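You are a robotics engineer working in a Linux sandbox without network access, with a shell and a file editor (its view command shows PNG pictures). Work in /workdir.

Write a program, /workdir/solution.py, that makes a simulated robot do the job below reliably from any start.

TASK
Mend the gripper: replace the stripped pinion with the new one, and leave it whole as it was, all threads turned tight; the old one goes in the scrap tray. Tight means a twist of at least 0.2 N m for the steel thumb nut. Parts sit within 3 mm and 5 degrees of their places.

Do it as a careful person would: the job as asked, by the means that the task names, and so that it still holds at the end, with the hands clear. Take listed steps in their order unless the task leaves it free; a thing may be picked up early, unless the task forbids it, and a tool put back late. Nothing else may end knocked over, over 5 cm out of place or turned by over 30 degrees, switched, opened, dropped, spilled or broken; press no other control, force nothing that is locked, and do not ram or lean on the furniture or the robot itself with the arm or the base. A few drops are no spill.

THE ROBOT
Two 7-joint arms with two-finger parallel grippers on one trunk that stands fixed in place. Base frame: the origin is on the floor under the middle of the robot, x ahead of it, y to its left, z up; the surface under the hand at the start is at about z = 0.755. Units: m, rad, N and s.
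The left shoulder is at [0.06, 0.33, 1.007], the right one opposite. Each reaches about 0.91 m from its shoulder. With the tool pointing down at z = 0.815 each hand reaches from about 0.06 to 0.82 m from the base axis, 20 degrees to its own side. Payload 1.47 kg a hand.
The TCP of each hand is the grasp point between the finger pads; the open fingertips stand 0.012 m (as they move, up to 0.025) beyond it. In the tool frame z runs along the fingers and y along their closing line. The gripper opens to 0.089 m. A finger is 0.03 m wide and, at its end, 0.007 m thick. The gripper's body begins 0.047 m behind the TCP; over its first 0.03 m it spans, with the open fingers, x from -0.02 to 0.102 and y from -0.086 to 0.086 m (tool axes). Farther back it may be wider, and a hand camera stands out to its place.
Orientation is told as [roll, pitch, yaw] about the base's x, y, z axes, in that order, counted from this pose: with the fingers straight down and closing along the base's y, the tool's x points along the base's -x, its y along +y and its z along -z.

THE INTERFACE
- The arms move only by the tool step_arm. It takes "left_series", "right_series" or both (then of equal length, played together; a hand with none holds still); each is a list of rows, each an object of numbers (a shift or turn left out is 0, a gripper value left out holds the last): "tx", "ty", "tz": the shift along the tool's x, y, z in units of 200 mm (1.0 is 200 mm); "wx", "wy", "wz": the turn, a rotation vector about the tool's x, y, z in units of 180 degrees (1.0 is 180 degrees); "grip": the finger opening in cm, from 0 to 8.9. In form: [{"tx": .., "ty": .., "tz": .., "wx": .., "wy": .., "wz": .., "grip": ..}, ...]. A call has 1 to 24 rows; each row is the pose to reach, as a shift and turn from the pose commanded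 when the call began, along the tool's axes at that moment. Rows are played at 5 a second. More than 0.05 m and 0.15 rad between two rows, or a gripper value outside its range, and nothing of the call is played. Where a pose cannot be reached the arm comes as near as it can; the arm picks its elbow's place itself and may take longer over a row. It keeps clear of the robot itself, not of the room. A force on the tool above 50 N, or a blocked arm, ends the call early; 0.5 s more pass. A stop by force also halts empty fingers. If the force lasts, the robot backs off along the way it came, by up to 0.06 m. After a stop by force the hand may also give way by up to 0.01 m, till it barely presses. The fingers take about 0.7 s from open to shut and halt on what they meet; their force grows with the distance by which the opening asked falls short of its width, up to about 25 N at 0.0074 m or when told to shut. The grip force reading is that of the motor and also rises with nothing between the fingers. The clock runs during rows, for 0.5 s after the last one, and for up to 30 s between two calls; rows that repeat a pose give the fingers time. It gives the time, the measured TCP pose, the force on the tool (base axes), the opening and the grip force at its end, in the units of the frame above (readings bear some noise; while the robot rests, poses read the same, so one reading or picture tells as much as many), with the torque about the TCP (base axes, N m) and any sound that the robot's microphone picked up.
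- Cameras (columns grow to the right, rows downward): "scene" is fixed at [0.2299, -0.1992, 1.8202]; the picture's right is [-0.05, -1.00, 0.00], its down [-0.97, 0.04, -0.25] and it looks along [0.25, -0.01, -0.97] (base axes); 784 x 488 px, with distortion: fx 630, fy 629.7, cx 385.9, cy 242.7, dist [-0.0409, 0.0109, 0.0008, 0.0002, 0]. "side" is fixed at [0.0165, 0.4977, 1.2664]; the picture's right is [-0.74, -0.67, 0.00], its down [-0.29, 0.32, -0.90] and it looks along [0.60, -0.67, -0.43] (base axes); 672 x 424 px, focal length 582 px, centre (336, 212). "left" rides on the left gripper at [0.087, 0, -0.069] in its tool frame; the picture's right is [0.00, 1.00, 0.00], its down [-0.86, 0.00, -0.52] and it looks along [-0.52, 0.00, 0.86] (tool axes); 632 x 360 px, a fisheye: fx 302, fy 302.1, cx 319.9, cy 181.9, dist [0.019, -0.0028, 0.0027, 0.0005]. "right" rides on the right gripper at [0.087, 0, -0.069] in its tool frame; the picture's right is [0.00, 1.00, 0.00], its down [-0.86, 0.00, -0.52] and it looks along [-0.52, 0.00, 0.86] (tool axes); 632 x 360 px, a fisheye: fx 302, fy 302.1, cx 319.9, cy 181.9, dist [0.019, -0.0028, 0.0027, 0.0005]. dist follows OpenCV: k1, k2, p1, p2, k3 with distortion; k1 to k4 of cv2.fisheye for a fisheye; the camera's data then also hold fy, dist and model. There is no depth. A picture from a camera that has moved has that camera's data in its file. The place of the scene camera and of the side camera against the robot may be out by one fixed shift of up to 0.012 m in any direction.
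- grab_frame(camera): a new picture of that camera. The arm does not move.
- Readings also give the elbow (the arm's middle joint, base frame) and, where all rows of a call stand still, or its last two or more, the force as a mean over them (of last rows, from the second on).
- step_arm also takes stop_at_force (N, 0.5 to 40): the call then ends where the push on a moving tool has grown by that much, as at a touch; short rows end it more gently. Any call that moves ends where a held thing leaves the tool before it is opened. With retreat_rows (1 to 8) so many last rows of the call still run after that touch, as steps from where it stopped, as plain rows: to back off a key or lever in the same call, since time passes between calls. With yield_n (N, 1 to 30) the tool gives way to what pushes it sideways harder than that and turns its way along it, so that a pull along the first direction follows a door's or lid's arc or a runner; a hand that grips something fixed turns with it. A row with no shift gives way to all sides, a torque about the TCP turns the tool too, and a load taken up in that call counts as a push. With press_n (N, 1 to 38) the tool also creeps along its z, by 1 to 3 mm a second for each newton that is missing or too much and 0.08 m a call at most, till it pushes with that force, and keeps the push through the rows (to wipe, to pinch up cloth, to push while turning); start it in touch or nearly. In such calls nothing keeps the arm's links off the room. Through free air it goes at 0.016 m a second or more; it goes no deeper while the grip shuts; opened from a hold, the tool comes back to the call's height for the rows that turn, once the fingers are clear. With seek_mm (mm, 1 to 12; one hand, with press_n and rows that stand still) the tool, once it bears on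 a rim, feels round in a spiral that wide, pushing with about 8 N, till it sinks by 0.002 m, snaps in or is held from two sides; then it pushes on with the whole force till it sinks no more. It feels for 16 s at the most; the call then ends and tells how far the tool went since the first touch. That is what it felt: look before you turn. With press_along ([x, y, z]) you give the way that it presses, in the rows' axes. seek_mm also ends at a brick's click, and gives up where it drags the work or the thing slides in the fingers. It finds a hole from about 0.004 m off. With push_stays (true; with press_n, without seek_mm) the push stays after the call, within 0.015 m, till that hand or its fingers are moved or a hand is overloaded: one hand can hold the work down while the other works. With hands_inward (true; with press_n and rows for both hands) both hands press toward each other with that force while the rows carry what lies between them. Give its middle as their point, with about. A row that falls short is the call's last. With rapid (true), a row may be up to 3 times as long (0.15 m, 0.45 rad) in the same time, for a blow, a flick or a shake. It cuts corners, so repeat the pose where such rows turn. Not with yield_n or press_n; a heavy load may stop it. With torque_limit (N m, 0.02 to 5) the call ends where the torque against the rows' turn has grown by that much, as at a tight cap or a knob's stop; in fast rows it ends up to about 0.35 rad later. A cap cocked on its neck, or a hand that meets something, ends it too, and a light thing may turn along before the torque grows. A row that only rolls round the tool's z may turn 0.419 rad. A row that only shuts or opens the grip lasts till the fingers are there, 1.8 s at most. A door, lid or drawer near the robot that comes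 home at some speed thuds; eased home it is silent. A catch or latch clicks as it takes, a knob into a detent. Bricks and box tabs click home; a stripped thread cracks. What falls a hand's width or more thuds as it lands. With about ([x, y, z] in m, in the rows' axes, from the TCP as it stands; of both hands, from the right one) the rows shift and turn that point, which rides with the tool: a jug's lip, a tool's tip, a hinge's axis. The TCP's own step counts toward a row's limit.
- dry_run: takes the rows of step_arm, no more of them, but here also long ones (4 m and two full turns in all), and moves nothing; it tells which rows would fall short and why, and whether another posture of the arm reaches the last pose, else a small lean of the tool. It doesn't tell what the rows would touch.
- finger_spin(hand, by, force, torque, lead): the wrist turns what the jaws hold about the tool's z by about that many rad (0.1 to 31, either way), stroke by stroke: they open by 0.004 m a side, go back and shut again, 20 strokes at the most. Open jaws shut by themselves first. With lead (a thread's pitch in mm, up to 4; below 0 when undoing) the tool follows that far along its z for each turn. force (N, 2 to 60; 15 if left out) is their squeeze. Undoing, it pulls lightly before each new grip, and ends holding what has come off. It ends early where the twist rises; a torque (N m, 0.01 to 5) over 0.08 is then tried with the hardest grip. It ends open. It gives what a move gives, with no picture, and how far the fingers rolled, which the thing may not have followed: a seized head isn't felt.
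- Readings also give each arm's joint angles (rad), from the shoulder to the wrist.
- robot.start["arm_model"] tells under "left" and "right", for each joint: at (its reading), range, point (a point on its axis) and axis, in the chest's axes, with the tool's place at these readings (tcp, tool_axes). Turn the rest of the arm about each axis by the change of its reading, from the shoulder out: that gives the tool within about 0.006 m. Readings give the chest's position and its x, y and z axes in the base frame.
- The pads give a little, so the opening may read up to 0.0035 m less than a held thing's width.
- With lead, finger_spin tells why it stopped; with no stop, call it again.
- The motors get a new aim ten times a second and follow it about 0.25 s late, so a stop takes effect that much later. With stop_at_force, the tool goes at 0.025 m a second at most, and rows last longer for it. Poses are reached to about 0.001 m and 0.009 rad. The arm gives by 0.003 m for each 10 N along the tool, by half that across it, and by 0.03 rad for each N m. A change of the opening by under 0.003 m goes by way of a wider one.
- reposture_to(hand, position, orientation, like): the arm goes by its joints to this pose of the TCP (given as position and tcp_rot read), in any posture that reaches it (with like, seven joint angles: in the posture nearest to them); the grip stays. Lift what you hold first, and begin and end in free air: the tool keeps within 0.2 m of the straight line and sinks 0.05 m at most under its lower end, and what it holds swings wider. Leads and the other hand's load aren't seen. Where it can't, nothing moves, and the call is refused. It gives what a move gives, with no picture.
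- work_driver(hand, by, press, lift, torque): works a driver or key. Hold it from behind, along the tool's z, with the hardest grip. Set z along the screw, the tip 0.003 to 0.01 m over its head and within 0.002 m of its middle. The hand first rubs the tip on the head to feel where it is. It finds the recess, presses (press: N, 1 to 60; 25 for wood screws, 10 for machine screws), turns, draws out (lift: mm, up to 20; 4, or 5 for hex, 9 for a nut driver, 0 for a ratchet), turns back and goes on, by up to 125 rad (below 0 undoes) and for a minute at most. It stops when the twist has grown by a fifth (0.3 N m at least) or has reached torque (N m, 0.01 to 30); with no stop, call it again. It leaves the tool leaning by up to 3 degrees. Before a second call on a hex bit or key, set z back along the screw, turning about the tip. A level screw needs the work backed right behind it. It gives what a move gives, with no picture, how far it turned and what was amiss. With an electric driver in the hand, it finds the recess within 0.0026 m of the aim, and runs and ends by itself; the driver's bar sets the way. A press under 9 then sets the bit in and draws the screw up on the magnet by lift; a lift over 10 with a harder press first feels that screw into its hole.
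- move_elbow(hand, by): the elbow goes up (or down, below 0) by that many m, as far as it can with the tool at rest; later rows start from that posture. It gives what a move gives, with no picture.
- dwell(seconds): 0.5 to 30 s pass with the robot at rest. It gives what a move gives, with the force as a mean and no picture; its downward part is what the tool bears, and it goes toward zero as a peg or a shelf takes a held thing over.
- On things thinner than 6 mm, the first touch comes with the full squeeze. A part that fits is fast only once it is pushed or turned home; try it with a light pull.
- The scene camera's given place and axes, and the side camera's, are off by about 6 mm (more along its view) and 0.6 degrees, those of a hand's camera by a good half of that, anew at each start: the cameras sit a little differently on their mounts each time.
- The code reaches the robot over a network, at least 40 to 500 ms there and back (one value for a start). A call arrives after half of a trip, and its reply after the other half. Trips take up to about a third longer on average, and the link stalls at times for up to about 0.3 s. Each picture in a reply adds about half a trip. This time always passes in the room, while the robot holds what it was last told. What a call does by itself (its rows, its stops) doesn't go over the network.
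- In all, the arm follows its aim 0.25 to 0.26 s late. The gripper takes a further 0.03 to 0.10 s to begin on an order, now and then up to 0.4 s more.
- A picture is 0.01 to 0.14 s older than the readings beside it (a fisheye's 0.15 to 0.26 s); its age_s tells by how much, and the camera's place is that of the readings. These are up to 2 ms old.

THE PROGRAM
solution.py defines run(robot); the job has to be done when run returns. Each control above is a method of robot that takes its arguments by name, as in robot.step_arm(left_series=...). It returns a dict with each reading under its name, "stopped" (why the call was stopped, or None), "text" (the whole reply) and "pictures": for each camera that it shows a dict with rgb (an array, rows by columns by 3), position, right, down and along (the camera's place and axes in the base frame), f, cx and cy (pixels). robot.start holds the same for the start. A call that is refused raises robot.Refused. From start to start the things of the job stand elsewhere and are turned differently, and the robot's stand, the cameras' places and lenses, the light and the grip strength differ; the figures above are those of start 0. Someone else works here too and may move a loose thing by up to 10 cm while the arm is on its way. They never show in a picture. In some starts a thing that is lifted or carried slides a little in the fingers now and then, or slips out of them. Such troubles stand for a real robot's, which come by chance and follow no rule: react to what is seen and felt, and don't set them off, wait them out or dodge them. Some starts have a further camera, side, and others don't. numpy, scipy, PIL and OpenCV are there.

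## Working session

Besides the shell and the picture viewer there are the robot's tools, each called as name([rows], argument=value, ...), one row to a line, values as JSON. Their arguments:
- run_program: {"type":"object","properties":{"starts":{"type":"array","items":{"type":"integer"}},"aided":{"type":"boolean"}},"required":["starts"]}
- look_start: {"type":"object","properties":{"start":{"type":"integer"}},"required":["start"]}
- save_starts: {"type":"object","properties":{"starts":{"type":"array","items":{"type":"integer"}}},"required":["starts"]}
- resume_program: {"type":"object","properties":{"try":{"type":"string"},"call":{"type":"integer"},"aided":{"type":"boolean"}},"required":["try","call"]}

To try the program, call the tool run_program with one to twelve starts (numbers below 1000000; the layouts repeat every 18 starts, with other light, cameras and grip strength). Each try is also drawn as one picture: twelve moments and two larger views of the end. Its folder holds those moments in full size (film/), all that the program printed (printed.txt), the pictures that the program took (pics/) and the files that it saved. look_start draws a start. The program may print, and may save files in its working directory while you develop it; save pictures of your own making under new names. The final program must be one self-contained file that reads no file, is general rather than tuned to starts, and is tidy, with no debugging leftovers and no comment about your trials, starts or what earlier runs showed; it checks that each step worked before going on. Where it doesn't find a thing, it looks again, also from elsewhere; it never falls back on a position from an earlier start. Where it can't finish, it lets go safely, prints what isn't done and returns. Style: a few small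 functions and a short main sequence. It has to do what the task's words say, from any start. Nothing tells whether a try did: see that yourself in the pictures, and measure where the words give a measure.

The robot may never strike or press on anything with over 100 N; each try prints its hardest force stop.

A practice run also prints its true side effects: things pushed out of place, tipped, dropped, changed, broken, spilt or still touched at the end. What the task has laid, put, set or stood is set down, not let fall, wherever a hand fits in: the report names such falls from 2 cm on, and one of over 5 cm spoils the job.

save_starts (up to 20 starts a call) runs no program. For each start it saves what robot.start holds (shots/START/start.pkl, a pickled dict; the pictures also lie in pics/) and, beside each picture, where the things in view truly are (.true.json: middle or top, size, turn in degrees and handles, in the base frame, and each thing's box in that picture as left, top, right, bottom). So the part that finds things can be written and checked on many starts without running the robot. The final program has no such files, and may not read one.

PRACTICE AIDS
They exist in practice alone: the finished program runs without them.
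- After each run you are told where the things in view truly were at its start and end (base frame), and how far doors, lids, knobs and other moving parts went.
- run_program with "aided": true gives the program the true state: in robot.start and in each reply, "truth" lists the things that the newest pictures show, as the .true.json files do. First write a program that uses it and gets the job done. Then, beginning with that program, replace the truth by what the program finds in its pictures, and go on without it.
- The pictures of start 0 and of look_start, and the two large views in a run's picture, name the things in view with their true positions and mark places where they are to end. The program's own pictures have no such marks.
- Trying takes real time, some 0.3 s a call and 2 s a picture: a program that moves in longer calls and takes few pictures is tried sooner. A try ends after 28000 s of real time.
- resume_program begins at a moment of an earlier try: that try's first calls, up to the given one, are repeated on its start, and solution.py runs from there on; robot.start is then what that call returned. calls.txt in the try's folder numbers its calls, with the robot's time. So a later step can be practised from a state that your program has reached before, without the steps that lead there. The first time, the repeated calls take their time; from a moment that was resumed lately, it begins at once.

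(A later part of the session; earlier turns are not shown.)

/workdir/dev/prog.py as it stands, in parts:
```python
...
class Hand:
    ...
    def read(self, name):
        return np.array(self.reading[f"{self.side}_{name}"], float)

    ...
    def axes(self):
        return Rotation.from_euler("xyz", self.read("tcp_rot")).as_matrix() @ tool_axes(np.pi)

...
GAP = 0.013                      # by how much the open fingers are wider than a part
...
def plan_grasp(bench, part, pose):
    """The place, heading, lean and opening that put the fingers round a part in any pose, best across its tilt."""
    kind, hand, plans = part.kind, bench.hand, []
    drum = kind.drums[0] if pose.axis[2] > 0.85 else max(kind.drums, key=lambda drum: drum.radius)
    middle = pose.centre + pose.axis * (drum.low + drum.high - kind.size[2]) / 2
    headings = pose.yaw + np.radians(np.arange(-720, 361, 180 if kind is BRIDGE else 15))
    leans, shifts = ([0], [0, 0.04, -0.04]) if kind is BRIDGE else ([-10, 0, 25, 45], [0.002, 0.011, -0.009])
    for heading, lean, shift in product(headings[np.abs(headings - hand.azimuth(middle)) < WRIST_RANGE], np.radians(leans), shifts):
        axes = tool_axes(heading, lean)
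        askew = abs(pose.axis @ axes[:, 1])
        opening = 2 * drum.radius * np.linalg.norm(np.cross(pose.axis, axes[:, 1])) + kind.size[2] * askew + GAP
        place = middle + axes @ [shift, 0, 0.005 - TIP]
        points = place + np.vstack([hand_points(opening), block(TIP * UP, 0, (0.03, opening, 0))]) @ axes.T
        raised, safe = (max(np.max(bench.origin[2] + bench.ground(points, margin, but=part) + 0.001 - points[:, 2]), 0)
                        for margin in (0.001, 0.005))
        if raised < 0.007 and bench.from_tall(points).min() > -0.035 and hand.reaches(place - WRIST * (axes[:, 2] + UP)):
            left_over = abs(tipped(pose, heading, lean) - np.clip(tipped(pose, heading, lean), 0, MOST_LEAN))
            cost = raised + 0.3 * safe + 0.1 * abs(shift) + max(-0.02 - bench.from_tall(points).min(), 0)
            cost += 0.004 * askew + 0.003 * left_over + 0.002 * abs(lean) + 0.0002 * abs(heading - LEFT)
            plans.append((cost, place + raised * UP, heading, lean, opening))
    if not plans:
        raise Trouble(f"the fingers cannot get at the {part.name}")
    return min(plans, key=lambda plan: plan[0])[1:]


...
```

run_program(starts=[1,2,4,6,7,8,9,14,16,17,23,28], aided=true)

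```text
start 1: the program ran to its end; ended at 1764 s after 964 calls; force stops 0; side effects: none; picture: runs/033_start1/film.png
truly, at the start (base frame, m): pinion middle [0.56, -0.319, 0.767], turned -78.0 degrees; bronze sleeve middle [0.57, -0.07, 0.845], turned -90.0 degrees; bearing bridge middle [0.57, -0.07, 0.857], turned -90.0 degrees; steel thumb nut middle [0.57, -0.018, 0.869], turned -90.0 degrees; steel thumb nut middle [0.57, -0.122, 0.869], turned -90.0 degrees; stripped pinion middle [0.57, -0.07, 0.827], turned -90.0 degrees; scrap top [0.546, 0.073, 0.763], turned -8.0 degrees; scrap tray middle [0.546, 0.074, 0.773], turned -8.0 degrees; gripper leaflet middle [0.731, -0.365, 0.888], turned -89.0 degrees
truly, at the end (base frame, m): pinion middle [0.479, -0.064, 0.767], turned 163.0 degrees; bronze sleeve middle [0.487, -0.242, 0.761], turned -54.0 degrees; bearing bridge middle [0.421, -0.257, 0.759], turned -90.0 degrees; steel thumb nut middle [0.112, -0.176, 0.053], turned -47.0 degrees; steel thumb nut middle [0.478, -0.194, 0.762], turned 75.0 degrees; stripped pinion middle [0.545, 0.077, 0.775], turned 11.0 degrees; scrap top [0.546, 0.073, 0.763], turned -8.0 degrees; scrap tray middle [0.546, 0.074, 0.773], turned -8.0 degrees; gripper leaflet middle [0.731, -0.365, 0.888], turned -89.0 degrees

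start 2: the program crashed; ended at 301 s after 135 calls; force stops 0; side effects: none; picture: runs/033_start2/film.png
truly, at the start (base frame, m): pinion middle [0.506, -0.244, 0.767], turned 65.0 degrees; bronze sleeve middle [0.62, -0.02, 0.845], turned -90.0 degrees; bearing bridge middle [0.62, -0.02, 0.857], turned -90.0 degrees; steel thumb nut middle [0.62, 0.032, 0.869], turned -90.0 degrees; steel thumb nut middle [0.62, -0.072, 0.869], turned -90.0 degrees; stripped pinion middle [0.62, -0.02, 0.827], turned -90.0 degrees; scrap top [0.608, 0.127, 0.763], turned 78.0 degrees
truly, at the end (base frame, m): pinion middle [0.506, -0.244, 0.767], turned 65.0 degrees; bronze sleeve middle [0.62, -0.02, 0.845], turned -90.0 degrees; bearing bridge middle [0.62, -0.02, 0.857], turned -90.0 degrees; steel thumb nut middle [0.542, -0.023, 0.768], turned 40.0 degrees; steel thumb nut middle [0.62, -0.072, 0.869], turned -90.0 degrees; stripped pinion middle [0.62, -0.02, 0.827], turned -90.0 degrees; scrap top [0.608, 0.127, 0.763], turned 78.0 degrees; scrap tray middle [0.608, 0.128, 0.773], turned 78.0 degrees; gripper leaflet middle [0.742, -0.324, 0.888], turned -96.0 degrees
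solution.py:930: RuntimeWarning: invalid value encountered in sqrt
  opening = 2 * drum.radius * np.sqrt(1 - askew ** 2) + kind.size[2] * askew + GAP
Traceback (most recent call last):
  File "solution.py", line 1267, in run
    real_run(Spy(robot))
    ~~~~~~~~^^^^^^^^^^^^
  File "solution.py", line 1318, in experiment
    take(bench, part); break
    ~~~~^^^^^^^^^^^^^
  File "solution.py", line 1234, in g
    r = f(*a, **k)
  File "solution.py", line 1001, in take
    reach_for(bench, part, bench.yaw if part.where == "seat" else approach_loose(bench, part))
                                                                  ~~~~~~~~~~~~~~^^^^^^^^^^^^^
  File "solution.py", line 1234, in g
    r = f(*a, **k)
  File "solution.py", line 986, in approach_loose
    recover(bench, part)
    ~~~~~~~^^^^^^^^^^^^^
  File "solution.py", line 1234, in g
    r = f(*a, **k)
  File "solution.py", line 977, in recover
    move_stray(bench, part, pose)
    ~~~~~~~~~~^^^^^^^^^^^^^^^^^^^
  File "solution.py", line 1234, in g
    r = f(*a, **k)
  File "solution.py", line 948, in move_stray
    hand, (place, heading, lean, opening) = bench.hand, plan_grasp(bench, part, pose)
                                                        ~~~~~~~~~~^^^^^^^^^^^^^^^^^^^
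  File "solution.py", line 1234, in g
    r = f(*a, **k)
  File "solution.py", line 932, in plan_grasp
    points = place + np.vstack([hand_points(opening), block(TIP * UP, 0, (0.03, opening, 0))]) @ axes.T
                                                      ~~~~~^^^^^^^^^^^^^^^^^^^^^^^^^^^^^^^^^
  File "solution.py", line 455, in block
    along, across, up = np.meshgrid(*(np.linspace(0, side, 2 + int(side / 0.004)) for side in size))
                        ~~~~~~~~~~~^^^^^^^^^^^^^^^^^^^^^^^^^^^^^^^^^^^^^^^^^^^^^^^^^^^^^^^^^^^^^^^^^
  File "solution.py", line 455, in <genexpr>
    along, across, up = np.meshgrid(*(np.linspace(0, side, 2 + int(side / 0.004)) for side in size))
                                                               ~~~^^^^^^^^^^^^^^
ValueError: cannot convert float NaN to integer

start 4: the program ran to its end; ended at 1841 s after 932 calls; force stops 0; side effects: gr sleeve on the floor; gr nut0 on the floor; gr worn was dropped, not set down; picture: runs/033_start4/film.png
truly, at the start (base frame, m): pinion middle [0.464, -0.298, 0.767], turned 81.0 degrees; bronze sleeve middle [0.57, -0.07, 0.845], turned -90.0 degrees; bearing bridge middle [0.57, -0.07, 0.857], turned -90.0 degrees; steel thumb nut middle [0.57, -0.018, 0.869], turned -90.0 degrees; steel thumb nut middle [0.57, -0.122, 0.869], turned -90.0 degrees; stripped pinion middle [0.57, -0.07, 0.827], turned -90.0 degrees; scrap top [0.53, 0.14, 0.759], turned -90.0 degrees; scrap tray middle [0.53, 0.14, 0.769], turned -90.0 degrees
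truly, at the end (base frame, m): pinion middle [0.52, -0.182, 0.776], turned 80.0 degrees; bronze sleeve middle [0.174, 0.002, 0.006], turned -85.0 degrees; bearing bridge middle [0.485, -0.146, 0.759], turned -46.0 degrees; steel thumb nut middle [0.088, -0.348, 0.007], turned 80.0 degrees; steel thumb nut middle [0.465, -0.196, 0.762], turned -24.0 degrees; stripped pinion middle [0.473, -0.061, 0.767], turned 62.0 degrees; scrap top [0.53, 0.14, 0.759], turned -90.0 degrees; scrap tray middle [0.53, 0.14, 0.769], turned -90.0 degrees; gripper leaflet middle [0.66, -0.377, 0.888], turned -90.0 degrees

start 6: the program crashed; ended at 712 s after 328 calls; force stops 0; side effects: none; picture: runs/033_start6/film.png
truly, at the start (base frame, m): pinion middle [0.419, -0.191, 0.767], turned 96.0 degrees; bronze sleeve middle [0.52, -0.02, 0.845], turned -90.0 degrees; bearing bridge middle [0.52, -0.02, 0.857], turned -90.0 degrees; steel thumb nut middle [0.52, 0.032, 0.869], turned -90.0 degrees; steel thumb nut middle [0.52, -0.072, 0.869], turned -90.0 degrees; stripped pinion middle [0.52, -0.02, 0.827], turned -90.0 degrees; scrap top [0.48, 0.19, 0.759], turned -90.0 degrees; scrap tray middle [0.48, 0.19, 0.769], turned -90.0 degrees; gripper leaflet middle [0.628, -0.323, 0.888], turned -95.0 degrees
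truly, at the end (base frame, m): pinion middle [0.425, -0.208, 0.767], turned 43.0 degrees; bronze sleeve middle [0.52, -0.02, 0.845], turned -90.0 degrees; bearing bridge middle [0.52, -0.02, 0.857], turned -90.0 degrees; steel thumb nut middle [0.384, 0.064, 0.762], turned -15.0 degrees; steel thumb nut middle [0.431, -0.281, 0.768], turned -90.0 degrees; stripped pinion middle [0.52, -0.02, 0.827], turned -90.0 degrees; scrap top [0.48, 0.19, 0.759], turned -90.0 degrees; gripper leaflet middle [0.628, -0.323, 0.888], turned -95.0 degrees
solution.py:930: RuntimeWarning: invalid value encountered in sqrt
  opening = 2 * drum.radius * np.sqrt(1 - askew ** 2) + kind.size[2] * askew + GAP
Traceback (most recent call last):
  File "solution.py", line 1267, in run
    real_run(Spy(robot))
    ~~~~~~~~^^^^^^^^^^^^
  File "solution.py", line 1318, in experiment
    take(bench, part); break
    ~~~~^^^^^^^^^^^^^
  File "solution.py", line 1234, in g
    r = f(*a, **k)
  File "solution.py", line 1001, in take
    reach_for(bench, part, bench.yaw if part.where == "seat" else approach_loose(bench, part))
                                                                  ~~~~~~~~~~~~~~^^^^^^^^^^^^^
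  File "solution.py", line 1234, in g
    r = f(*a, **k)
  File "solution.py", line 986, in approach_loose
    recover(bench, part)
    ~~~~~~~^^^^^^^^^^^^^
  File "solution.py", line 1234, in g
    r = f(*a, **k)
  File "solution.py", line 977, in recover
    move_stray(bench, part, pose)
    ~~~~~~~~~~^^^^^^^^^^^^^^^^^^^
  File "solution.py", line 1234, in g
    r = f(*a, **k)
  File "solution.py", line 948, in move_stray
    hand, (place, heading, lean, opening) = bench.hand, plan_grasp(bench, part, pose)
                                                        ~~~~~~~~~~^^^^^^^^^^^^^^^^^^^
  File "solution.py", line 1234, in g
    r = f(*a, **k)
  File "solution.py", line 932, in plan_grasp
    points = place + np.vstack([hand_points(opening), block(TIP * UP, 0, (0.03, opening, 0))]) @ axes.T
                                                      ~~~~~^^^^^^^^^^^^^^^^^^^^^^^^^^^^^^^^^
  File "solution.py", line 455, in block
    along, across, up = np.meshgrid(*(np.linspace(0, side, 2 + int(side / 0.004)) for side in size))
                        ~~~~~~~~~~~^^^^^^^^^^^^^^^^^^^^^^^^^^^^^^^^^^^^^^^^^^^^^^^^^^^^^^^^^^^^^^^^^
  File "solution.py", line 455, in <genexpr>
    along, across, up = np.meshgrid(*(np.linspace(0, side, 2 + int(side / 0.004)) for side in size))
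                                                               ~~~^^^^^^^^^^^^^^
ValueError: cannot convert float NaN to integer

start 7: the program crashed; ended at 520 s after 268 calls; force stops 0; side effects: gr nut0 on the floor; picture: runs/033_start7/film.png
truly, at the start (base frame, m): pinion middle [0.369, -0.2, 0.767], turned 51.0 degrees; bearing bridge middle [0.47, -0.07, 0.857], turned -90.0 degrees; steel thumb nut middle [0.47, -0.018, 0.869], turned -90.0 degrees; steel thumb nut middle [0.47, -0.122, 0.869], turned -90.0 degrees; stripped pinion middle [0.47, -0.07, 0.827], turned -90.0 degrees; scrap top [0.43, 0.14, 0.759], turned -90.0 degrees; scrap tray middle [0.43, 0.14, 0.769], turned -90.0 degrees; gripper leaflet middle [0.605, -0.383, 0.888], turned -93.0 degrees
truly, at the end (base frame, m): pinion middle [0.369, -0.2, 0.767], turned 51.0 degrees; bearing bridge middle [0.47, -0.07, 0.857], turned -90.0 degrees; steel thumb nut middle [2.727, -2.343, 0.013], turned -69.0 degrees; steel thumb nut middle [0.54, 0.069, 0.768], turned -75.0 degrees; stripped pinion middle [0.47, -0.07, 0.827], turned -90.0 degrees; scrap top [0.43, 0.14, 0.759], turned -90.0 degrees; scrap tray middle [0.43, 0.14, 0.769], turned -90.0 degrees; milk jug middle [0.835, 0.17, 0.79], turned 100.0 degrees; teaspoon middle [0.845, 0.04, 0.747], turned 8.0 degrees
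solution.py:930: RuntimeWarning: invalid value encountered in sqrt
  opening = 2 * drum.radius * np.sqrt(1 - askew ** 2) + kind.size[2] * askew + GAP
Traceback (most recent call last):
  File "solution.py", line 1267, in run
    real_run(Spy(robot))
    ~~~~~~~~^^^^^^^^^^^^
  File "solution.py", line 1318, in experiment
    take(bench, part); break
    ~~~~^^^^^^^^^^^^^
  File "solution.py", line 1234, in g
    r = f(*a, **k)
  File "solution.py", line 1001, in take
    reach_for(bench, part, bench.yaw if part.where == "seat" else approach_loose(bench, part))
                                                                  ~~~~~~~~~~~~~~^^^^^^^^^^^^^
  File "solution.py", line 1234, in g
    r = f(*a, **k)
  File "solution.py", line 986, in approach_loose
    recover(bench, part)
    ~~~~~~~^^^^^^^^^^^^^
  File "solution.py", line 1234, in g
    r = f(*a, **k)
  File "solution.py", line 977, in recover
    move_stray(bench, part, pose)
    ~~~~~~~~~~^^^^^^^^^^^^^^^^^^^
  File "solution.py", line 1234, in g
    r = f(*a, **k)
  File "solution.py", line 948, in move_stray
    hand, (place, heading, lean, opening) = bench.hand, plan_grasp(bench, part, pose)
                                                        ~~~~~~~~~~^^^^^^^^^^^^^^^^^^^
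  File "solution.py", line 1234, in g
    r = f(*a, **k)
  File "solution.py", line 932, in plan_grasp
    points = place + np.vstack([hand_points(opening), block(TIP * UP, 0, (0.03, opening, 0))]) @ axes.T
                                                      ~~~~~^^^^^^^^^^^^^^^^^^^^^^^^^^^^^^^^^
  File "solution.py", line 455, in block
    along, across, up = np.meshgrid(*(np.linspace(0, side, 2 + int(side / 0.004)) for side in size))
                        ~~~~~~~~~~~^^^^^^^^^^^^^^^^^^^^^^^^^^^^^^^^^^^^^^^^^^^^^^^^^^^^^^^^^^^^^^^^^
  File "solution.py", line 455, in <genexpr>
    along, across, up = np.meshgrid(*(np.linspace(0, side, 2 + int(side / 0.004)) for side in size))
                                                               ~~~^^^^^^^^^^^^^^
ValueError: cannot convert float NaN to integer

start 8: the program ran to its end; ended at 1074 s after 674 calls; force stops 0; side effects: gr pinion on the floor; gr nut0 on the floor; picture: runs/033_start8/film.png
truly, at the start (base frame, m): pinion middle [0.539, -0.131, 0.767], turned -76.0 degrees; bronze sleeve middle [0.62, 0.03, 0.845], turned -90.0 degrees; bearing bridge middle [0.62, 0.03, 0.857], turned -90.0 degrees; steel thumb nut middle [0.62, 0.082, 0.869], turned -90.0 degrees; steel thumb nut middle [0.62, -0.022, 0.869], turned -90.0 degrees; stripped pinion middle [0.62, 0.03, 0.827], turned -90.0 degrees; scrap top [0.58, 0.24, 0.759], turned -90.0 degrees; scrap tray middle [0.58, 0.24, 0.769], turned -90.0 degrees
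truly, at the end (base frame, m): pinion middle [0.28, -0.431, 0.012], turned -72.0 degrees; bronze sleeve middle [0.64, 0.203, 0.761], turned -178.0 degrees; bearing bridge middle [0.68, 0.152, 0.77], turned -72.0 degrees; steel thumb nut middle [0.918, 1.42, 0.007], turned 113.0 degrees; steel thumb nut middle [0.697, 0.187, 0.762], turned -81.0 degrees; stripped pinion middle [0.658, 0.205, 0.785], turned -90.0 degrees; scrap top [0.576, 0.243, 0.759], turned -91.0 degrees; scrap tray middle [0.576, 0.243, 0.769], turned -91.0 degrees; gripper leaflet middle [0.741, -0.276, 0.888], turned -87.0 degrees

start 9: the program crashed; ended at 243 s after 109 calls; force stops 0; side effects: none; picture: runs/033_start9/film.png
truly, at the start (base frame, m): pinion middle [0.47, -0.107, 0.767], turned -68.0 degrees; bronze sleeve middle [0.57, -0.02, 0.845], turned -90.0 degrees; bearing bridge middle [0.57, -0.02, 0.857], turned -90.0 degrees; steel thumb nut middle [0.57, 0.032, 0.869], turned -90.0 degrees; steel thumb nut middle [0.57, -0.072, 0.869], turned -90.0 degrees; stripped pinion middle [0.57, -0.02, 0.827], turned -90.0 degrees; scrap top [0.53, 0.19, 0.759], turned -90.0 degrees; scrap tray middle [0.53, 0.19, 0.769], turned -90.0 degrees
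truly, at the end (base frame, m): pinion middle [0.427, -0.153, 0.767], turned -64.0 degrees; bronze sleeve middle [0.57, -0.02, 0.845], turned -90.0 degrees; bearing bridge middle [0.57, -0.02, 0.857], turned -90.0 degrees; steel thumb nut middle [0.511, -0.096, 0.768], turned 162.0 degrees; steel thumb nut middle [0.57, -0.072, 0.869], turned -90.0 degrees; stripped pinion middle [0.57, -0.02, 0.827], turned -90.0 degrees; scrap top [0.53, 0.19, 0.759], turned -90.0 degrees; gripper leaflet middle [0.712, -0.327, 0.888], turned -89.0 degrees; scrap tray middle [0.53, 0.19, 0.769], turned -90.0 degrees
solution.py:930: RuntimeWarning: invalid value encountered in sqrt
  opening = 2 * drum.radius * np.sqrt(1 - askew ** 2) + kind.size[2] * askew + GAP
Traceback (most recent call last):
  File "solution.py", line 1267, in run
    real_run(Spy(robot))
    ~~~~~~~~^^^^^^^^^^^^
  File "solution.py", line 1318, in experiment
    take(bench, part); break
    ~~~~^^^^^^^^^^^^^
  File "solution.py", line 1234, in g
    r = f(*a, **k)
  File "solution.py", line 1001, in take
    reach_for(bench, part, bench.yaw if part.where == "seat" else approach_loose(bench, part))
                                                                  ~~~~~~~~~~~~~~^^^^^^^^^^^^^
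  File "solution.py", line 1234, in g
    r = f(*a, **k)
  File "solution.py", line 986, in approach_loose
    recover(bench, part)
    ~~~~~~~^^^^^^^^^^^^^
  File "solution.py", line 1234, in g
    r = f(*a, **k)
  File "solution.py", line 977, in recover
    move_stray(bench, part, pose)
    ~~~~~~~~~~^^^^^^^^^^^^^^^^^^^
  File "solution.py", line 1234, in g
    r = f(*a, **k)
  File "solution.py", line 948, in move_stray
    hand, (place, heading, lean, opening) = bench.hand, plan_grasp(bench, part, pose)
                                                        ~~~~~~~~~~^^^^^^^^^^^^^^^^^^^
  File "solution.py", line 1234, in g
    r = f(*a, **k)
  File "solution.py", line 932, in plan_grasp
    points = place + np.vstack([hand_points(opening), block(TIP * UP, 0, (0.03, opening, 0))]) @ axes.T
                                                      ~~~~~^^^^^^^^^^^^^^^^^^^^^^^^^^^^^^^^^
  File "solution.py", line 455, in block
    along, across, up = np.meshgrid(*(np.linspace(0, side, 2 + int(side / 0.004)) for side in size))
                        ~~~~~~~~~~~^^^^^^^^^^^^^^^^^^^^^^^^^^^^^^^^^^^^^^^^^^^^^^^^^^^^^^^^^^^^^^^^^
  File "solution.py", line 455, in <genexpr>
    along, across, up = np.meshgrid(*(np.linspace(0, side, 2 + int(side / 0.004)) for side in size))
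                                                               ~~~^^^^^^^^^^^^^^
ValueError: cannot convert float NaN to integer

start 14: the program crashed; ended at 2505 s after 1107 calls; force stops 0; side effects: gr scrap was pushed out of place; picture: runs/033_start14/film.png
truly, at the start (base frame, m): pinion middle [0.365, -0.259, 0.767], turned -143.0 degrees; bearing bridge middle [0.47, -0.07, 0.857], turned -90.0 degrees; steel thumb nut middle [0.47, -0.018, 0.869], turned -90.0 degrees; steel thumb nut middle [0.47, -0.122, 0.869], turned -90.0 degrees; stripped pinion middle [0.47, -0.07, 0.827], turned -90.0 degrees; scrap top [0.47, 0.073, 0.759], turned 178.0 degrees; gripper leaflet middle [0.571, -0.381, 0.888], turned -92.0 degrees; scrap tray middle [0.47, 0.073, 0.769], turned 178.0 degrees
truly, at the end (base frame, m): pinion middle [0.365, -0.259, 0.767], turned -143.0 degrees; bronze sleeve middle [0.375, 0.171, 0.761], turned 18.0 degrees; bearing bridge middle [0.28, -0.102, 0.759], turned -90.0 degrees; steel thumb nut middle [0.323, 0.007, 0.762], turned -167.0 degrees; steel thumb nut middle [0.329, -0.153, 0.762], turned 135.0 degrees; stripped pinion middle [0.438, 0.206, 0.773], turned -90.0 degrees; scrap top [0.28, 0.079, 0.759], turned -139.0 degrees; scrap tray middle [0.28, 0.079, 0.769], turned -139.0 degrees; milk jug middle [0.835, 0.17, 0.79], turned 100.0 degrees
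solution.py:930: RuntimeWarning: invalid value encountered in sqrt
  opening = 2 * drum.radius * np.sqrt(1 - askew ** 2) + kind.size[2] * askew + GAP
Traceback (most recent call last):
  File "solution.py", line 1267, in run
    real_run(Spy(robot))
    ~~~~~~~~^^^^^^^^^^^^
  File "solution.py", line 1318, in experiment
    take(bench, part); break
    ~~~~^^^^^^^^^^^^^
  File "solution.py", line 1234, in g
    r = f(*a, **k)
  File "solution.py", line 1001, in take
    reach_for(bench, part, bench.yaw if part.where == "seat" else approach_loose(bench, part))
                                                                  ~~~~~~~~~~~~~~^^^^^^^^^^^^^
  File "solution.py", line 1234, in g
    r = f(*a, **k)
  File "solution.py", line 986, in approach_loose
    recover(bench, part)
    ~~~~~~~^^^^^^^^^^^^^
  File "solution.py", line 1234, in g
    r = f(*a, **k)
  File "solution.py", line 977, in recover
    move_stray(bench, part, pose)
    ~~~~~~~~~~^^^^^^^^^^^^^^^^^^^
  File "solution.py", line 1234, in g
    r = f(*a, **k)
  File "solution.py", line 948, in move_stray
    hand, (place, heading, lean, opening) = bench.hand, plan_grasp(bench, part, pose)
                                                        ~~~~~~~~~~^^^^^^^^^^^^^^^^^^^
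  File "solution.py", line 1234, in g
    r = f(*a, **k)
  File "solution.py", line 932, in plan_grasp
    points = place + np.vstack([hand_points(opening), block(TIP * UP, 0, (0.03, opening, 0))]) @ axes.T
                                                      ~~~~~^^^^^^^^^^^^^^^^^^^^^^^^^^^^^^^^^
  File "solution.py", line 455, in block
    along, across, up = np.meshgrid(*(np.linspace(0, side, 2 + int(side / 0.004)) for side in size))
                        ~~~~~~~~~~~^^^^^^^^^^^^^^^^^^^^^^^^^^^^^^^^^^^^^^^^^^^^^^^^^^^^^^^^^^^^^^^^^
  File "solution.py", line 455, in <genexpr>
    along, across, up = np.meshgrid(*(np.linspace(0, side, 2 + int(side / 0.004)) for side in size))
                                                               ~~~^^^^^^^^^^^^^^
ValueError: cannot convert float NaN to integer

start 16: the program ran to its end; ended at 1282 s after 705 calls; force stops 0; side effects: gr nut1 on the floor; picture: runs/033_start16/film.png
truly, at the start (base frame, m): pinion middle [0.503, -0.114, 0.767], turned -97.0 degrees; bronze sleeve middle [0.52, 0.03, 0.845], turned -90.0 degrees; bearing bridge middle [0.52, 0.03, 0.857], turned -90.0 degrees; steel thumb nut middle [0.52, 0.082, 0.869], turned -90.0 degrees; steel thumb nut middle [0.52, -0.022, 0.869], turned -90.0 degrees; stripped pinion middle [0.52, 0.03, 0.827], turned -90.0 degrees; scrap top [0.48, 0.24, 0.759], turned -90.0 degrees; gripper leaflet middle [0.669, -0.275, 0.888], turned -90.0 degrees; scrap tray middle [0.48, 0.24, 0.769], turned -90.0 degrees
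truly, at the end (base frame, m): pinion middle [0.503, -0.114, 0.767], turned -97.0 degrees; bronze sleeve middle [0.519, 0.064, 0.823], turned 84.0 degrees; bearing bridge middle [0.616, 0.295, 0.759], turned 90.0 degrees; steel thumb nut middle [0.594, 0.201, 0.762], turned 56.0 degrees; steel thumb nut middle [0.512, -0.844, 0.013], turned -92.0 degrees; stripped pinion middle [0.52, 0.03, 0.827], turned -90.0 degrees; scrap top [0.48, 0.24, 0.759], turned -90.0 degrees; scrap tray middle [0.48, 0.24, 0.769], turned -90.0 degrees; gripper leaflet middle [0.669, -0.275, 0.888], turned -90.0 degrees

start 17: the program crashed; ended at 364 s after 187 calls; force stops 0; side effects: none; picture: runs/033_start17/film.png
truly, at the start (base frame, m): pinion middle [0.478, -0.314, 0.767], turned -96.0 degrees; bronze sleeve middle [0.62, -0.07, 0.845], turned -90.0 degrees; bearing bridge middle [0.62, -0.07, 0.857], turned -90.0 degrees; steel thumb nut middle [0.62, -0.018, 0.869], turned -90.0 degrees; steel thumb nut middle [0.62, -0.122, 0.869], turned -90.0 degrees; stripped pinion middle [0.62, -0.07, 0.827], turned -90.0 degrees; scrap top [0.58, 0.14, 0.759], turned -90.0 degrees; scrap tray middle [0.58, 0.14, 0.769], turned -90.0 degrees
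truly, at the end (base frame, m): pinion middle [0.478, -0.314, 0.767], turned -96.0 degrees; bronze sleeve middle [0.62, -0.07, 0.845], turned -90.0 degrees; bearing bridge middle [0.62, -0.07, 0.857], turned -90.0 degrees; steel thumb nut middle [0.592, -0.274, 0.768], turned 110.0 degrees; steel thumb nut middle [0.62, -0.122, 0.869], turned -90.0 degrees; stripped pinion middle [0.62, -0.07, 0.827], turned -90.0 degrees; scrap top [0.58, 0.14, 0.759], turned -90.0 degrees; gripper leaflet middle [0.773, -0.38, 0.888], turned -94.0 degrees; scrap tray middle [0.58, 0.14, 0.769], turned -90.0 degrees
solution.py:930: RuntimeWarning: invalid value encountered in sqrt
  opening = 2 * drum.radius * np.sqrt(1 - askew ** 2) + kind.size[2] * askew + GAP
Traceback (most recent call last):
  File "solution.py", line 1267, in run
    real_run(Spy(robot))
    ~~~~~~~~^^^^^^^^^^^^
  File "solution.py", line 1318, in experiment
    take(bench, part); break
    ~~~~^^^^^^^^^^^^^
  File "solution.py", line 1234, in g
    r = f(*a, **k)
  File "solution.py", line 1001, in take
    reach_for(bench, part, bench.yaw if part.where == "seat" else approach_loose(bench, part))
                                                                  ~~~~~~~~~~~~~~^^^^^^^^^^^^^
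  File "solution.py", line 1234, in g
    r = f(*a, **k)
  File "solution.py", line 986, in approach_loose
    recover(bench, part)
    ~~~~~~~^^^^^^^^^^^^^
  File "solution.py", line 1234, in g
    r = f(*a, **k)
  File "solution.py", line 977, in recover
    move_stray(bench, part, pose)
    ~~~~~~~~~~^^^^^^^^^^^^^^^^^^^
  File "solution.py", line 1234, in g
    r = f(*a, **k)
  File "solution.py", line 948, in move_stray
    hand, (place, heading, lean, opening) = bench.hand, plan_grasp(bench, part, pose)
                                                        ~~~~~~~~~~^^^^^^^^^^^^^^^^^^^
  File "solution.py", line 1234, in g
    r = f(*a, **k)
  File "solution.py", line 932, in plan_grasp
    points = place + np.vstack([hand_points(opening), block(TIP * UP, 0, (0.03, opening, 0))]) @ axes.T
                                                      ~~~~~^^^^^^^^^^^^^^^^^^^^^^^^^^^^^^^^^
  File "solution.py", line 455, in block
    along, across, up = np.meshgrid(*(np.linspace(0, side, 2 + int(side / 0.004)) for side in size))
                        ~~~~~~~~~~~^^^^^^^^^^^^^^^^^^^^^^^^^^^^^^^^^^^^^^^^^^^^^^^^^^^^^^^^^^^^^^^^^
  File "solution.py", line 455, in <genexpr>
    along, across, up = np.meshgrid(*(np.linspace(0, side, 2 + int(side / 0.004)) for side in size))
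                                                               ~~~^^^^^^^^^^^^^^
ValueError: cannot convert float NaN to integer

start 23: the program ran to its end; ended at 1738 s after 852 calls; force stops 0; side effects: none; picture: runs/033_start23/film.png
truly, at the start (base frame, m): pinion middle [0.51, 0.238, 0.771], turned -94.0 degrees; bronze sleeve middle [0.42, 0.23, 0.845], turned -90.0 degrees; bearing bridge middle [0.42, 0.23, 0.857], turned -90.0 degrees; steel thumb nut middle [0.42, 0.282, 0.869], turned -90.0 degrees; steel thumb nut middle [0.42, 0.178, 0.869], turned -90.0 degrees; stripped pinion middle [0.42, 0.23, 0.827], turned -90.0 degrees; scrap top [0.38, 0.44, 0.759], turned -90.0 degrees; gripper leaflet middle [0.501, -0.081, 0.888], turned -87.0 degrees; scrap tray middle [0.38, 0.44, 0.769], turned -90.0 degrees
truly, at the end (base frame, m): pinion middle [0.509, 0.237, 0.771], turned -93.0 degrees; bronze sleeve middle [0.526, 0.26, 0.761], turned -77.0 degrees; bearing bridge middle [0.496, 0.538, 0.759], turned 90.0 degrees; steel thumb nut middle [0.503, 0.371, 0.762], turned 95.0 degrees; steel thumb nut middle [0.573, 0.35, 0.762], turned -166.0 degrees; stripped pinion middle [0.381, 0.443, 0.771], turned 84.0 degrees; scrap top [0.38, 0.44, 0.759], turned -90.0 degrees; scrap tray middle [0.38, 0.44, 0.769], turned -90.0 degrees; gripper leaflet middle [0.501, -0.081, 0.888], turned -87.0 degrees

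start 28: the program ran to its end; ended at 2178 s after 1178 calls; force stops 0; side effects: gr worn was dropped, not set down; picture: runs/033_start28/film.png
truly, at the start (base frame, m): pinion middle [0.445, -0.241, 0.767], turned -167.0 degrees; bronze sleeve middle [0.62, 0.03, 0.845], turned -90.0 degrees; bearing bridge middle [0.62, 0.03, 0.857], turned -90.0 degrees; steel thumb nut middle [0.62, 0.082, 0.869], turned -90.0 degrees; steel thumb nut middle [0.62, -0.022, 0.869], turned -90.0 degrees; stripped pinion middle [0.62, 0.03, 0.827], turned -90.0 degrees; scrap top [0.604, 0.166, 0.764], turned -11.0 degrees
truly, at the end (base frame, m): pinion middle [0.462, 0.131, 0.767], turned 13.0 degrees; bronze sleeve middle [0.537, 0.289, 0.761], turned 108.0 degrees; bearing bridge middle [0.515, 0.229, 0.759], turned 41.0 degrees; steel thumb nut middle [0.617, 0.343, 0.762], turned -135.0 degrees; steel thumb nut middle [0.53, -0.097, 0.762], turned -120.0 degrees; stripped pinion middle [0.576, 0.188, 0.777], turned 19.0 degrees; scrap top [0.623, 0.178, 0.763], turned -12.0 degrees; scrap tray middle [0.623, 0.179, 0.773], turned -12.0 degrees
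```

```bash
cd /workdir && python - <<'E'
s=open('dev/prog.py').read()
a="opening = 2 * drum.radius * np.sqrt(1 - askew ** 2) + kind.size[2] * askew + GAP"
assert s.count(a)==1
s=s.replace(a,"opening = 2 * drum.radius * np.linalg.norm(np.cross(pose.axis, axes[:, 1])) + kind.size[2] * askew + GAP")
open('dev/prog.py','w').write(s)
E
grep -n "sqrt\|arcsin\|arccos" dev/prog.py | cut -c1-150
for d in runs/033_*; do echo "== $d"; grep -E "RESULT|OUTCOME|AGAIN|LEFT AT|SKIP" $d/notes.txt | sed -E 's/^\[ *([0-9]+) +[0-9.]+\] */\1 /' | awk '{printf "%s%s", $0, (/RESULT|AGAIN|FAILED/ ? " | " : "\n")}' | sed -E 's/RESULT //; s/OUTCOME //; s/AGAIN (left nut|right nut|bridge|sleeve|stripped pinion|new pinion) the/!/g; s/OK [a-z ]+ attempts/OK/; s/ (at )?the (left nut|right nut|bridge|sleeve|stripped pinion|new pinion)//g' | cut -c1-260; echo; done
```

```text
199:    return slope / np.sqrt(ndimage.gaussian_filter(np.abs(slope) ** 2, 0.001 / step) + 0.03 ** 2)
261:    return Edge(0, (first + last) / 2, 1j * (last - first) / np.sqrt(np.abs(last - first) + 1e-9), False)
342:        distance, reach = apart(place, self.shoulder), np.sqrt(ARM ** 2 - (place[2] + WRIST - self.shoulder[2]) ** 2)
431:            self.lean = np.arcsin(self.axes[2, 0])
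== runs/033_start1
73 left nut [-0.458, -0.105, -0.702] (-47.0, 0) | 92 ! left nut is not to be seen | 92 FAILED left nut 19 | 94 LEFT AT [-0.458, -0.105, -0.702] (-47.0, 0)
158 right nut [0.035, -0.134, 0.007] (148.0, 0) | 229 OK 1 calls 71 tilt 0
236 right nut [-0.044, -0.13, 0.007] (-124.0, 0) | 275 OK 1 calls 39 tilt 1
299 bridge [-0.053, -0.11, 0.004] (-56.0, 0) | 409 OK 1 calls 110 tilt 0
416 bridge [-0.147, -0.059, 0.004] (-63.0, 180) | 499 OK 1 calls 83 tilt 180
540 sleeve [-0.075, -0.168, 0.006] (-95.0, 0) | 583 ! right hand could not lean | 632 OK 2 calls 92 tilt 0
639 sleeve [-0.036, -0.112, 0.006] (-90.0, 0) | 677 ! fingers missed | 753 OK 2 calls 114 tilt 0
774 stripped pinion [-0.131, 0.002, 0.012] (-74.0, 0) | 839 OK 1 calls 65 tilt 0
867 new pinion [-0.0, 0.001, 0.093] (-118.0, 0) | 881 OK 1 calls 14 tilt 0
888 new pinion [-0.091, 0.007, 0.012] (163.0, 180) | 914 ! fingers cannot get | 922 ! fingers cannot get | 941 ! fingers missed | 941 FAILED new pinion 53 | 946 LEFT AT [-0.091, 0.007, 0.012] (163.0, 180)

== runs/033_start14
73 left nut [0.1, 0.081, 0.007] (165.0, 0) | 113 ! right hand was stopped in row 12 (right hand): the held thing left the tool; the commanded pose is now the measured one | 180 OK 2 calls 107 tilt 1
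187 left nut [0.125, 0.067, 0.007] (92.0, 0) | 227 OK 1 calls 40 tilt 0
285 right nut [-0.155, -0.131, 0.007] (29.0, 180) | 378 OK 1 calls 93 tilt 1
385 right nut [-0.137, -0.26, 0.007] (-50.0, 180) | 423 ! right hand could not lean | 521 OK 2 calls 136 tilt 0
543 bridge [-0.044, 0.167, 0.025] (114.0, 16) | 594 ! fingers missed | 652 ! right hand was stopped in row 5 (right hand): the held thing left the tool; the commanded pose is now the measured one | 712 OK 3 calls 169 tilt 0
719 bridge [0.046, 0.047, 0.061] (87.0, 87) | 761 ! fingers cannot get | 781 ! right hand was stopped in row 6 (right hand): the held thing left the tool; the commanded pose is now the measured one | 841 ! bridge did not come to stand | 841 FAILED bridge 122 |
905 sleeve [-0.062, 0.156, 0.006] (-85.0, 0) | 975 OK 1 calls 70 tilt 0
982 sleeve [-0.141, 0.247, 0.006] (13.0, 0) | 1020 OK 1 calls 38 tilt 0
1045 stripped pinion [-0.005, 0.027, 0.078] (-118.0, 90) | 1093 ! stripped pinion did not come to stand | 

== runs/033_start16
88 left nut [-0.006, 0.109, 0.007] (151.0, 180) | 181 OK 1 calls 93 tilt 0
188 left nut [0.11, 0.189, 0.007] (56.0, 0) | 228 OK 1 calls 40 tilt 1
302 right nut [-0.076, -0.111, 0.007] (47.0, 0) | 369 OK 1 calls 67 tilt 1
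376 right nut [-0.008, -0.874, -0.742] (-92.0, 90) | 408 ! fingers cannot get | 408 FAILED right nut 32 | 410 LEFT AT [-0.008, -0.874, -0.742] (-92.0, 90)
443 bridge [0.068, 0.239, 0.012] (-90.0, 7) | 525 OK 1 calls 82 tilt 0
532 bridge [0.084, 0.298, 0.004] (90.0, 0) | 585 OK 1 calls 53 tilt 0
586 SKIP the left hand was stopped in row 9 (left hand): the held thing left the tool; the commanded pose is now the measured one
628 sleeve [-0.0, 0.0, 0.09] (-86.0, 0) | 639 OK 1 calls 11 tilt 0
646 sleeve [-0.001, 0.034, 0.068] (84.0, 90) | 671 ! fingers cannot get | 679 ! fingers cannot get | 687 ! fingers cannot get | 687 FAILED sleeve 41 | 689 LEFT AT [-0.001, 0.034, 0.068] (84.0, 90)

== runs/033_start17
74 left nut [-0.012, -0.025, 0.114] (42.0, 0) | 154 OK 1 calls 80 tilt 1
161 left nut [-0.028, -0.204, 0.013] (110.0, 90) | 

== runs/033_start2
76 left nut [-0.0, 0.052, 0.12] (106.0, 0) | 102 OK 1 calls 26 tilt 0
109 left nut [-0.078, -0.003, 0.013] (40.0, 90) | 

== runs/033_start23
80 left nut [0.05, 0.104, 0.007] (84.0, 0) | 118 ! fingers missed | 160 OK 2 calls 80 tilt 0
167 left nut [0.139, 0.112, 0.007] (90.0, 0) | 204 OK 1 calls 37 tilt 1
277 right nut [0.156, -0.033, 0.007] (-43.0, 0) | 342 OK 1 calls 65 tilt 0
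349 right nut [0.197, 0.039, 0.007] (-28.0, 180) | 438 OK 1 calls 89 tilt 0
463 bridge [0.11, 0.159, 0.011] (-83.0, 28) | 515 ! bridge did not come up with the hand | 564 OK 2 calls 101 tilt 0
571 bridge [0.16, 0.314, 0.004] (92.0, 0) | 626 OK 1 calls 55 tilt 0
668 sleeve [0.106, 0.028, 0.006] (-77.0, 0) | 695 ! fingers cannot get | 705 ! fingers cannot get | 715 ! fingers cannot get | 715 FAILED sleeve 47 | 717 LEFT AT [0.106, 0.028, 0.006] (-77.0, 0)
749 stripped pinion [0.146, 0.006, 0.012] (-89.0, 0) | 812 OK 1 calls 63 tilt 0
833 ! new pinion is not held as it should be | 833 FAILED new pinion 14 | 836 LEFT AT [0.089, 0.006, 0.016] (-93.0, 16)

== runs/033_start28
92 left nut [0.006, 0.109, 0.017] (108.0, 4) | 159 OK 1 calls 67 tilt 0
166 left nut [0.018, 0.178, 0.018] (-157.0, 65) | 248 OK 1 calls 82 tilt 0
317 right nut [-0.219, -0.052, 0.007] (128.0, 180) | 382 OK 1 calls 65 tilt 1
389 right nut [-0.006, 0.149, 0.015] (55.0, 4) | 452 OK 1 calls 63 tilt 1
475 bridge [0.053, 0.069, 0.042] (-106.0, 61) | 555 OK 1 calls 80 tilt 0
562 bridge [0.021, 0.121, 0.029] (147.0, 165) | 612 ! bridge did not come up with the hand | 631 ! fingers missed | 691 ! left hand was stopped in row 7 (left hand): the held thing left the tool; the commanded pose is now the measured one | 691 FAILED bridge 1
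744 sleeve [0.024, 0.12, 0.016] (-89.0, 4) | 814 OK 1 calls 70 tilt 0
821 sleeve [0.034, 0.137, 0.015] (-171.0, 176) | 877 ! fingers met something | 888 ! fingers met something | 906 ! fingers met something | 906 FAILED sleeve 85 | 909 LEFT AT [-0.083, 0.259, 0.006] (108.0, 180)
944 stripped pinion [-0.044, 0.158, 0.022] (19.0, 118) | 969 ! stripped pinion is not to be seen | 996 ! stripped pinion is not to be seen | 1023 ! stripped pinion is not to be seen | 1023 FAILED stripped pinion 79 | 1025 LEFT AT [-0.044, 0.158, 0.022] (19.0, 
1065 new pinion [-0.138, -0.214, 0.012] (-160.0, 0) | 1101 OK 1 calls 36 tilt 0
1108 new pinion [-0.111, -0.172, 0.012] (-167.0, 0) | 1174 OK 1 calls 66 tilt 0

== runs/033_start4
73 left nut [-0.481, -0.278, -0.748] (80.0, 0) | 92 ! left nut is not to be seen | 92 FAILED left nut 19 | 94 LEFT AT [-0.481, -0.278, -0.748] (80.0, 0)
163 right nut [-0.102, -0.115, 0.007] (-96.0, 180) | 253 OK 1 calls 90 tilt 1
260 right nut [-0.226, -0.042, 0.013] (97.0, 90) | 328 OK 1 calls 68 tilt 1
356 bridge [-0.108, 0.062, 0.004] (-109.0, 0) | 461 OK 1 calls 105 tilt 0
468 bridge [-0.084, -0.076, 0.004] (-46.0, 0) | 510 ! fingers cannot get | 520 ! fingers cannot get | 530 ! fingers cannot get | 530 FAILED bridge 62 | 532 LEFT AT [-0.084, -0.076, 0.004] (-46.0, 0)
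583 sleeve [-0.395, 0.072, -0.749] (-85.0, 0) | 602 ! sleeve is not to be seen | 602 FAILED sleeve 19 | 604 LEFT AT [-0.395, 0.072, -0.749] (-85.0, 0)
648 stripped pinion [-0.096, 0.009, 0.012] (62.0, 0) | 684 ! fingers missed | 731 ! fingers missed | 773 ! fingers missed | 773 FAILED stripped pinion 125 | 778 LEFT AT [-0.096, 0.009, 0.012] (62.0, 0)
817 new pinion [-0.049, -0.112, 0.021] (80.0, 0) | 850 ! new pinion is not to be seen | 885 ! new pinion is not to be seen | 913 ! new pinion is not to be seen | 913 FAILED new pinion 96 | 915 LEFT AT [-0.049, -0.112, 0.021] (80.0, 0)

== runs/033_start6
77 left nut [0.0, 0.051, 0.12] (173.0, 0) | 96 OK 1 calls 19 tilt 0
103 left nut [-0.175, 0.094, 0.007] (4.0, 180) | 198 OK 1 calls 95 tilt 0
252 right nut [0.013, -0.149, 0.013] (-10.0, 90) | 

== runs/033_start7
75 left nut [2.257, -2.274, -0.742] (-69.0, 90) | 101 ! fingers cannot get | 101 FAILED left nut 26 | 103 LEFT AT [2.257, -2.274, -0.742] (-69.0, 90)
170 right nut [0.058, 0.142, 0.007] (-172.0, 0) | 232 OK 1 calls 62 tilt 0
239 right nut [0.07, 0.138, 0.013] (-75.0, 90) | 

== runs/033_start8
87 left nut [0.298, 1.39, -0.748] (113.0, 0) | 112 ! left nut is not to be seen | 112 FAILED left nut 25 | 114 LEFT AT [0.298, 1.39, -0.748] (113.0, 0)
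194 right nut [-0.102, -0.087, 0.007] (47.0, 0) | 233 OK 1 calls 39 tilt 1
240 right nut [-0.046, -0.152, 0.007] (49.0, 0) | 304 OK 1 calls 64 tilt 1
326 bridge [0.06, 0.121, 0.015] (-71.0, 25) | 367 ! fingers cannot get | 377 ! fingers cannot get | 387 ! fingers cannot get | 387 FAILED bridge 61 | 389 LEFT AT [0.06, 0.121, 0.015] (-71.0, 25)
446 sleeve [0.02, 0.173, 0.006] (-178.0, 0) | 471 ! fingers cannot get | 481 ! fingers cannot get | 489 ! fingers cannot get | 489 FAILED sleeve 43 | 491 LEFT AT [0.02, 0.173, 0.006] (-178.0, 0)
527 stripped pinion [0.038, 0.175, 0.03] (-90.0, 97) | 545 ! stripped pinion is not to be seen | 565 ! stripped pinion is not to be seen | 585 ! stripped pinion is not to be seen | 585 FAILED stripped pinion 58 | 587 LEFT AT [0.038, 0.175, 0.03] (-90.0, 97)
631 new pinion [-0.34, -0.461, -0.743] (-72.0, 0) | 656 ! new pinion is not to be seen | 656 FAILED new pinion 25 | 658 LEFT AT [-0.34, -0.461, -0.743] (-72.0, 0)

== runs/033_start9
76 left nut [-0.059, -0.076, 0.013] (162.0, 90) | 
```

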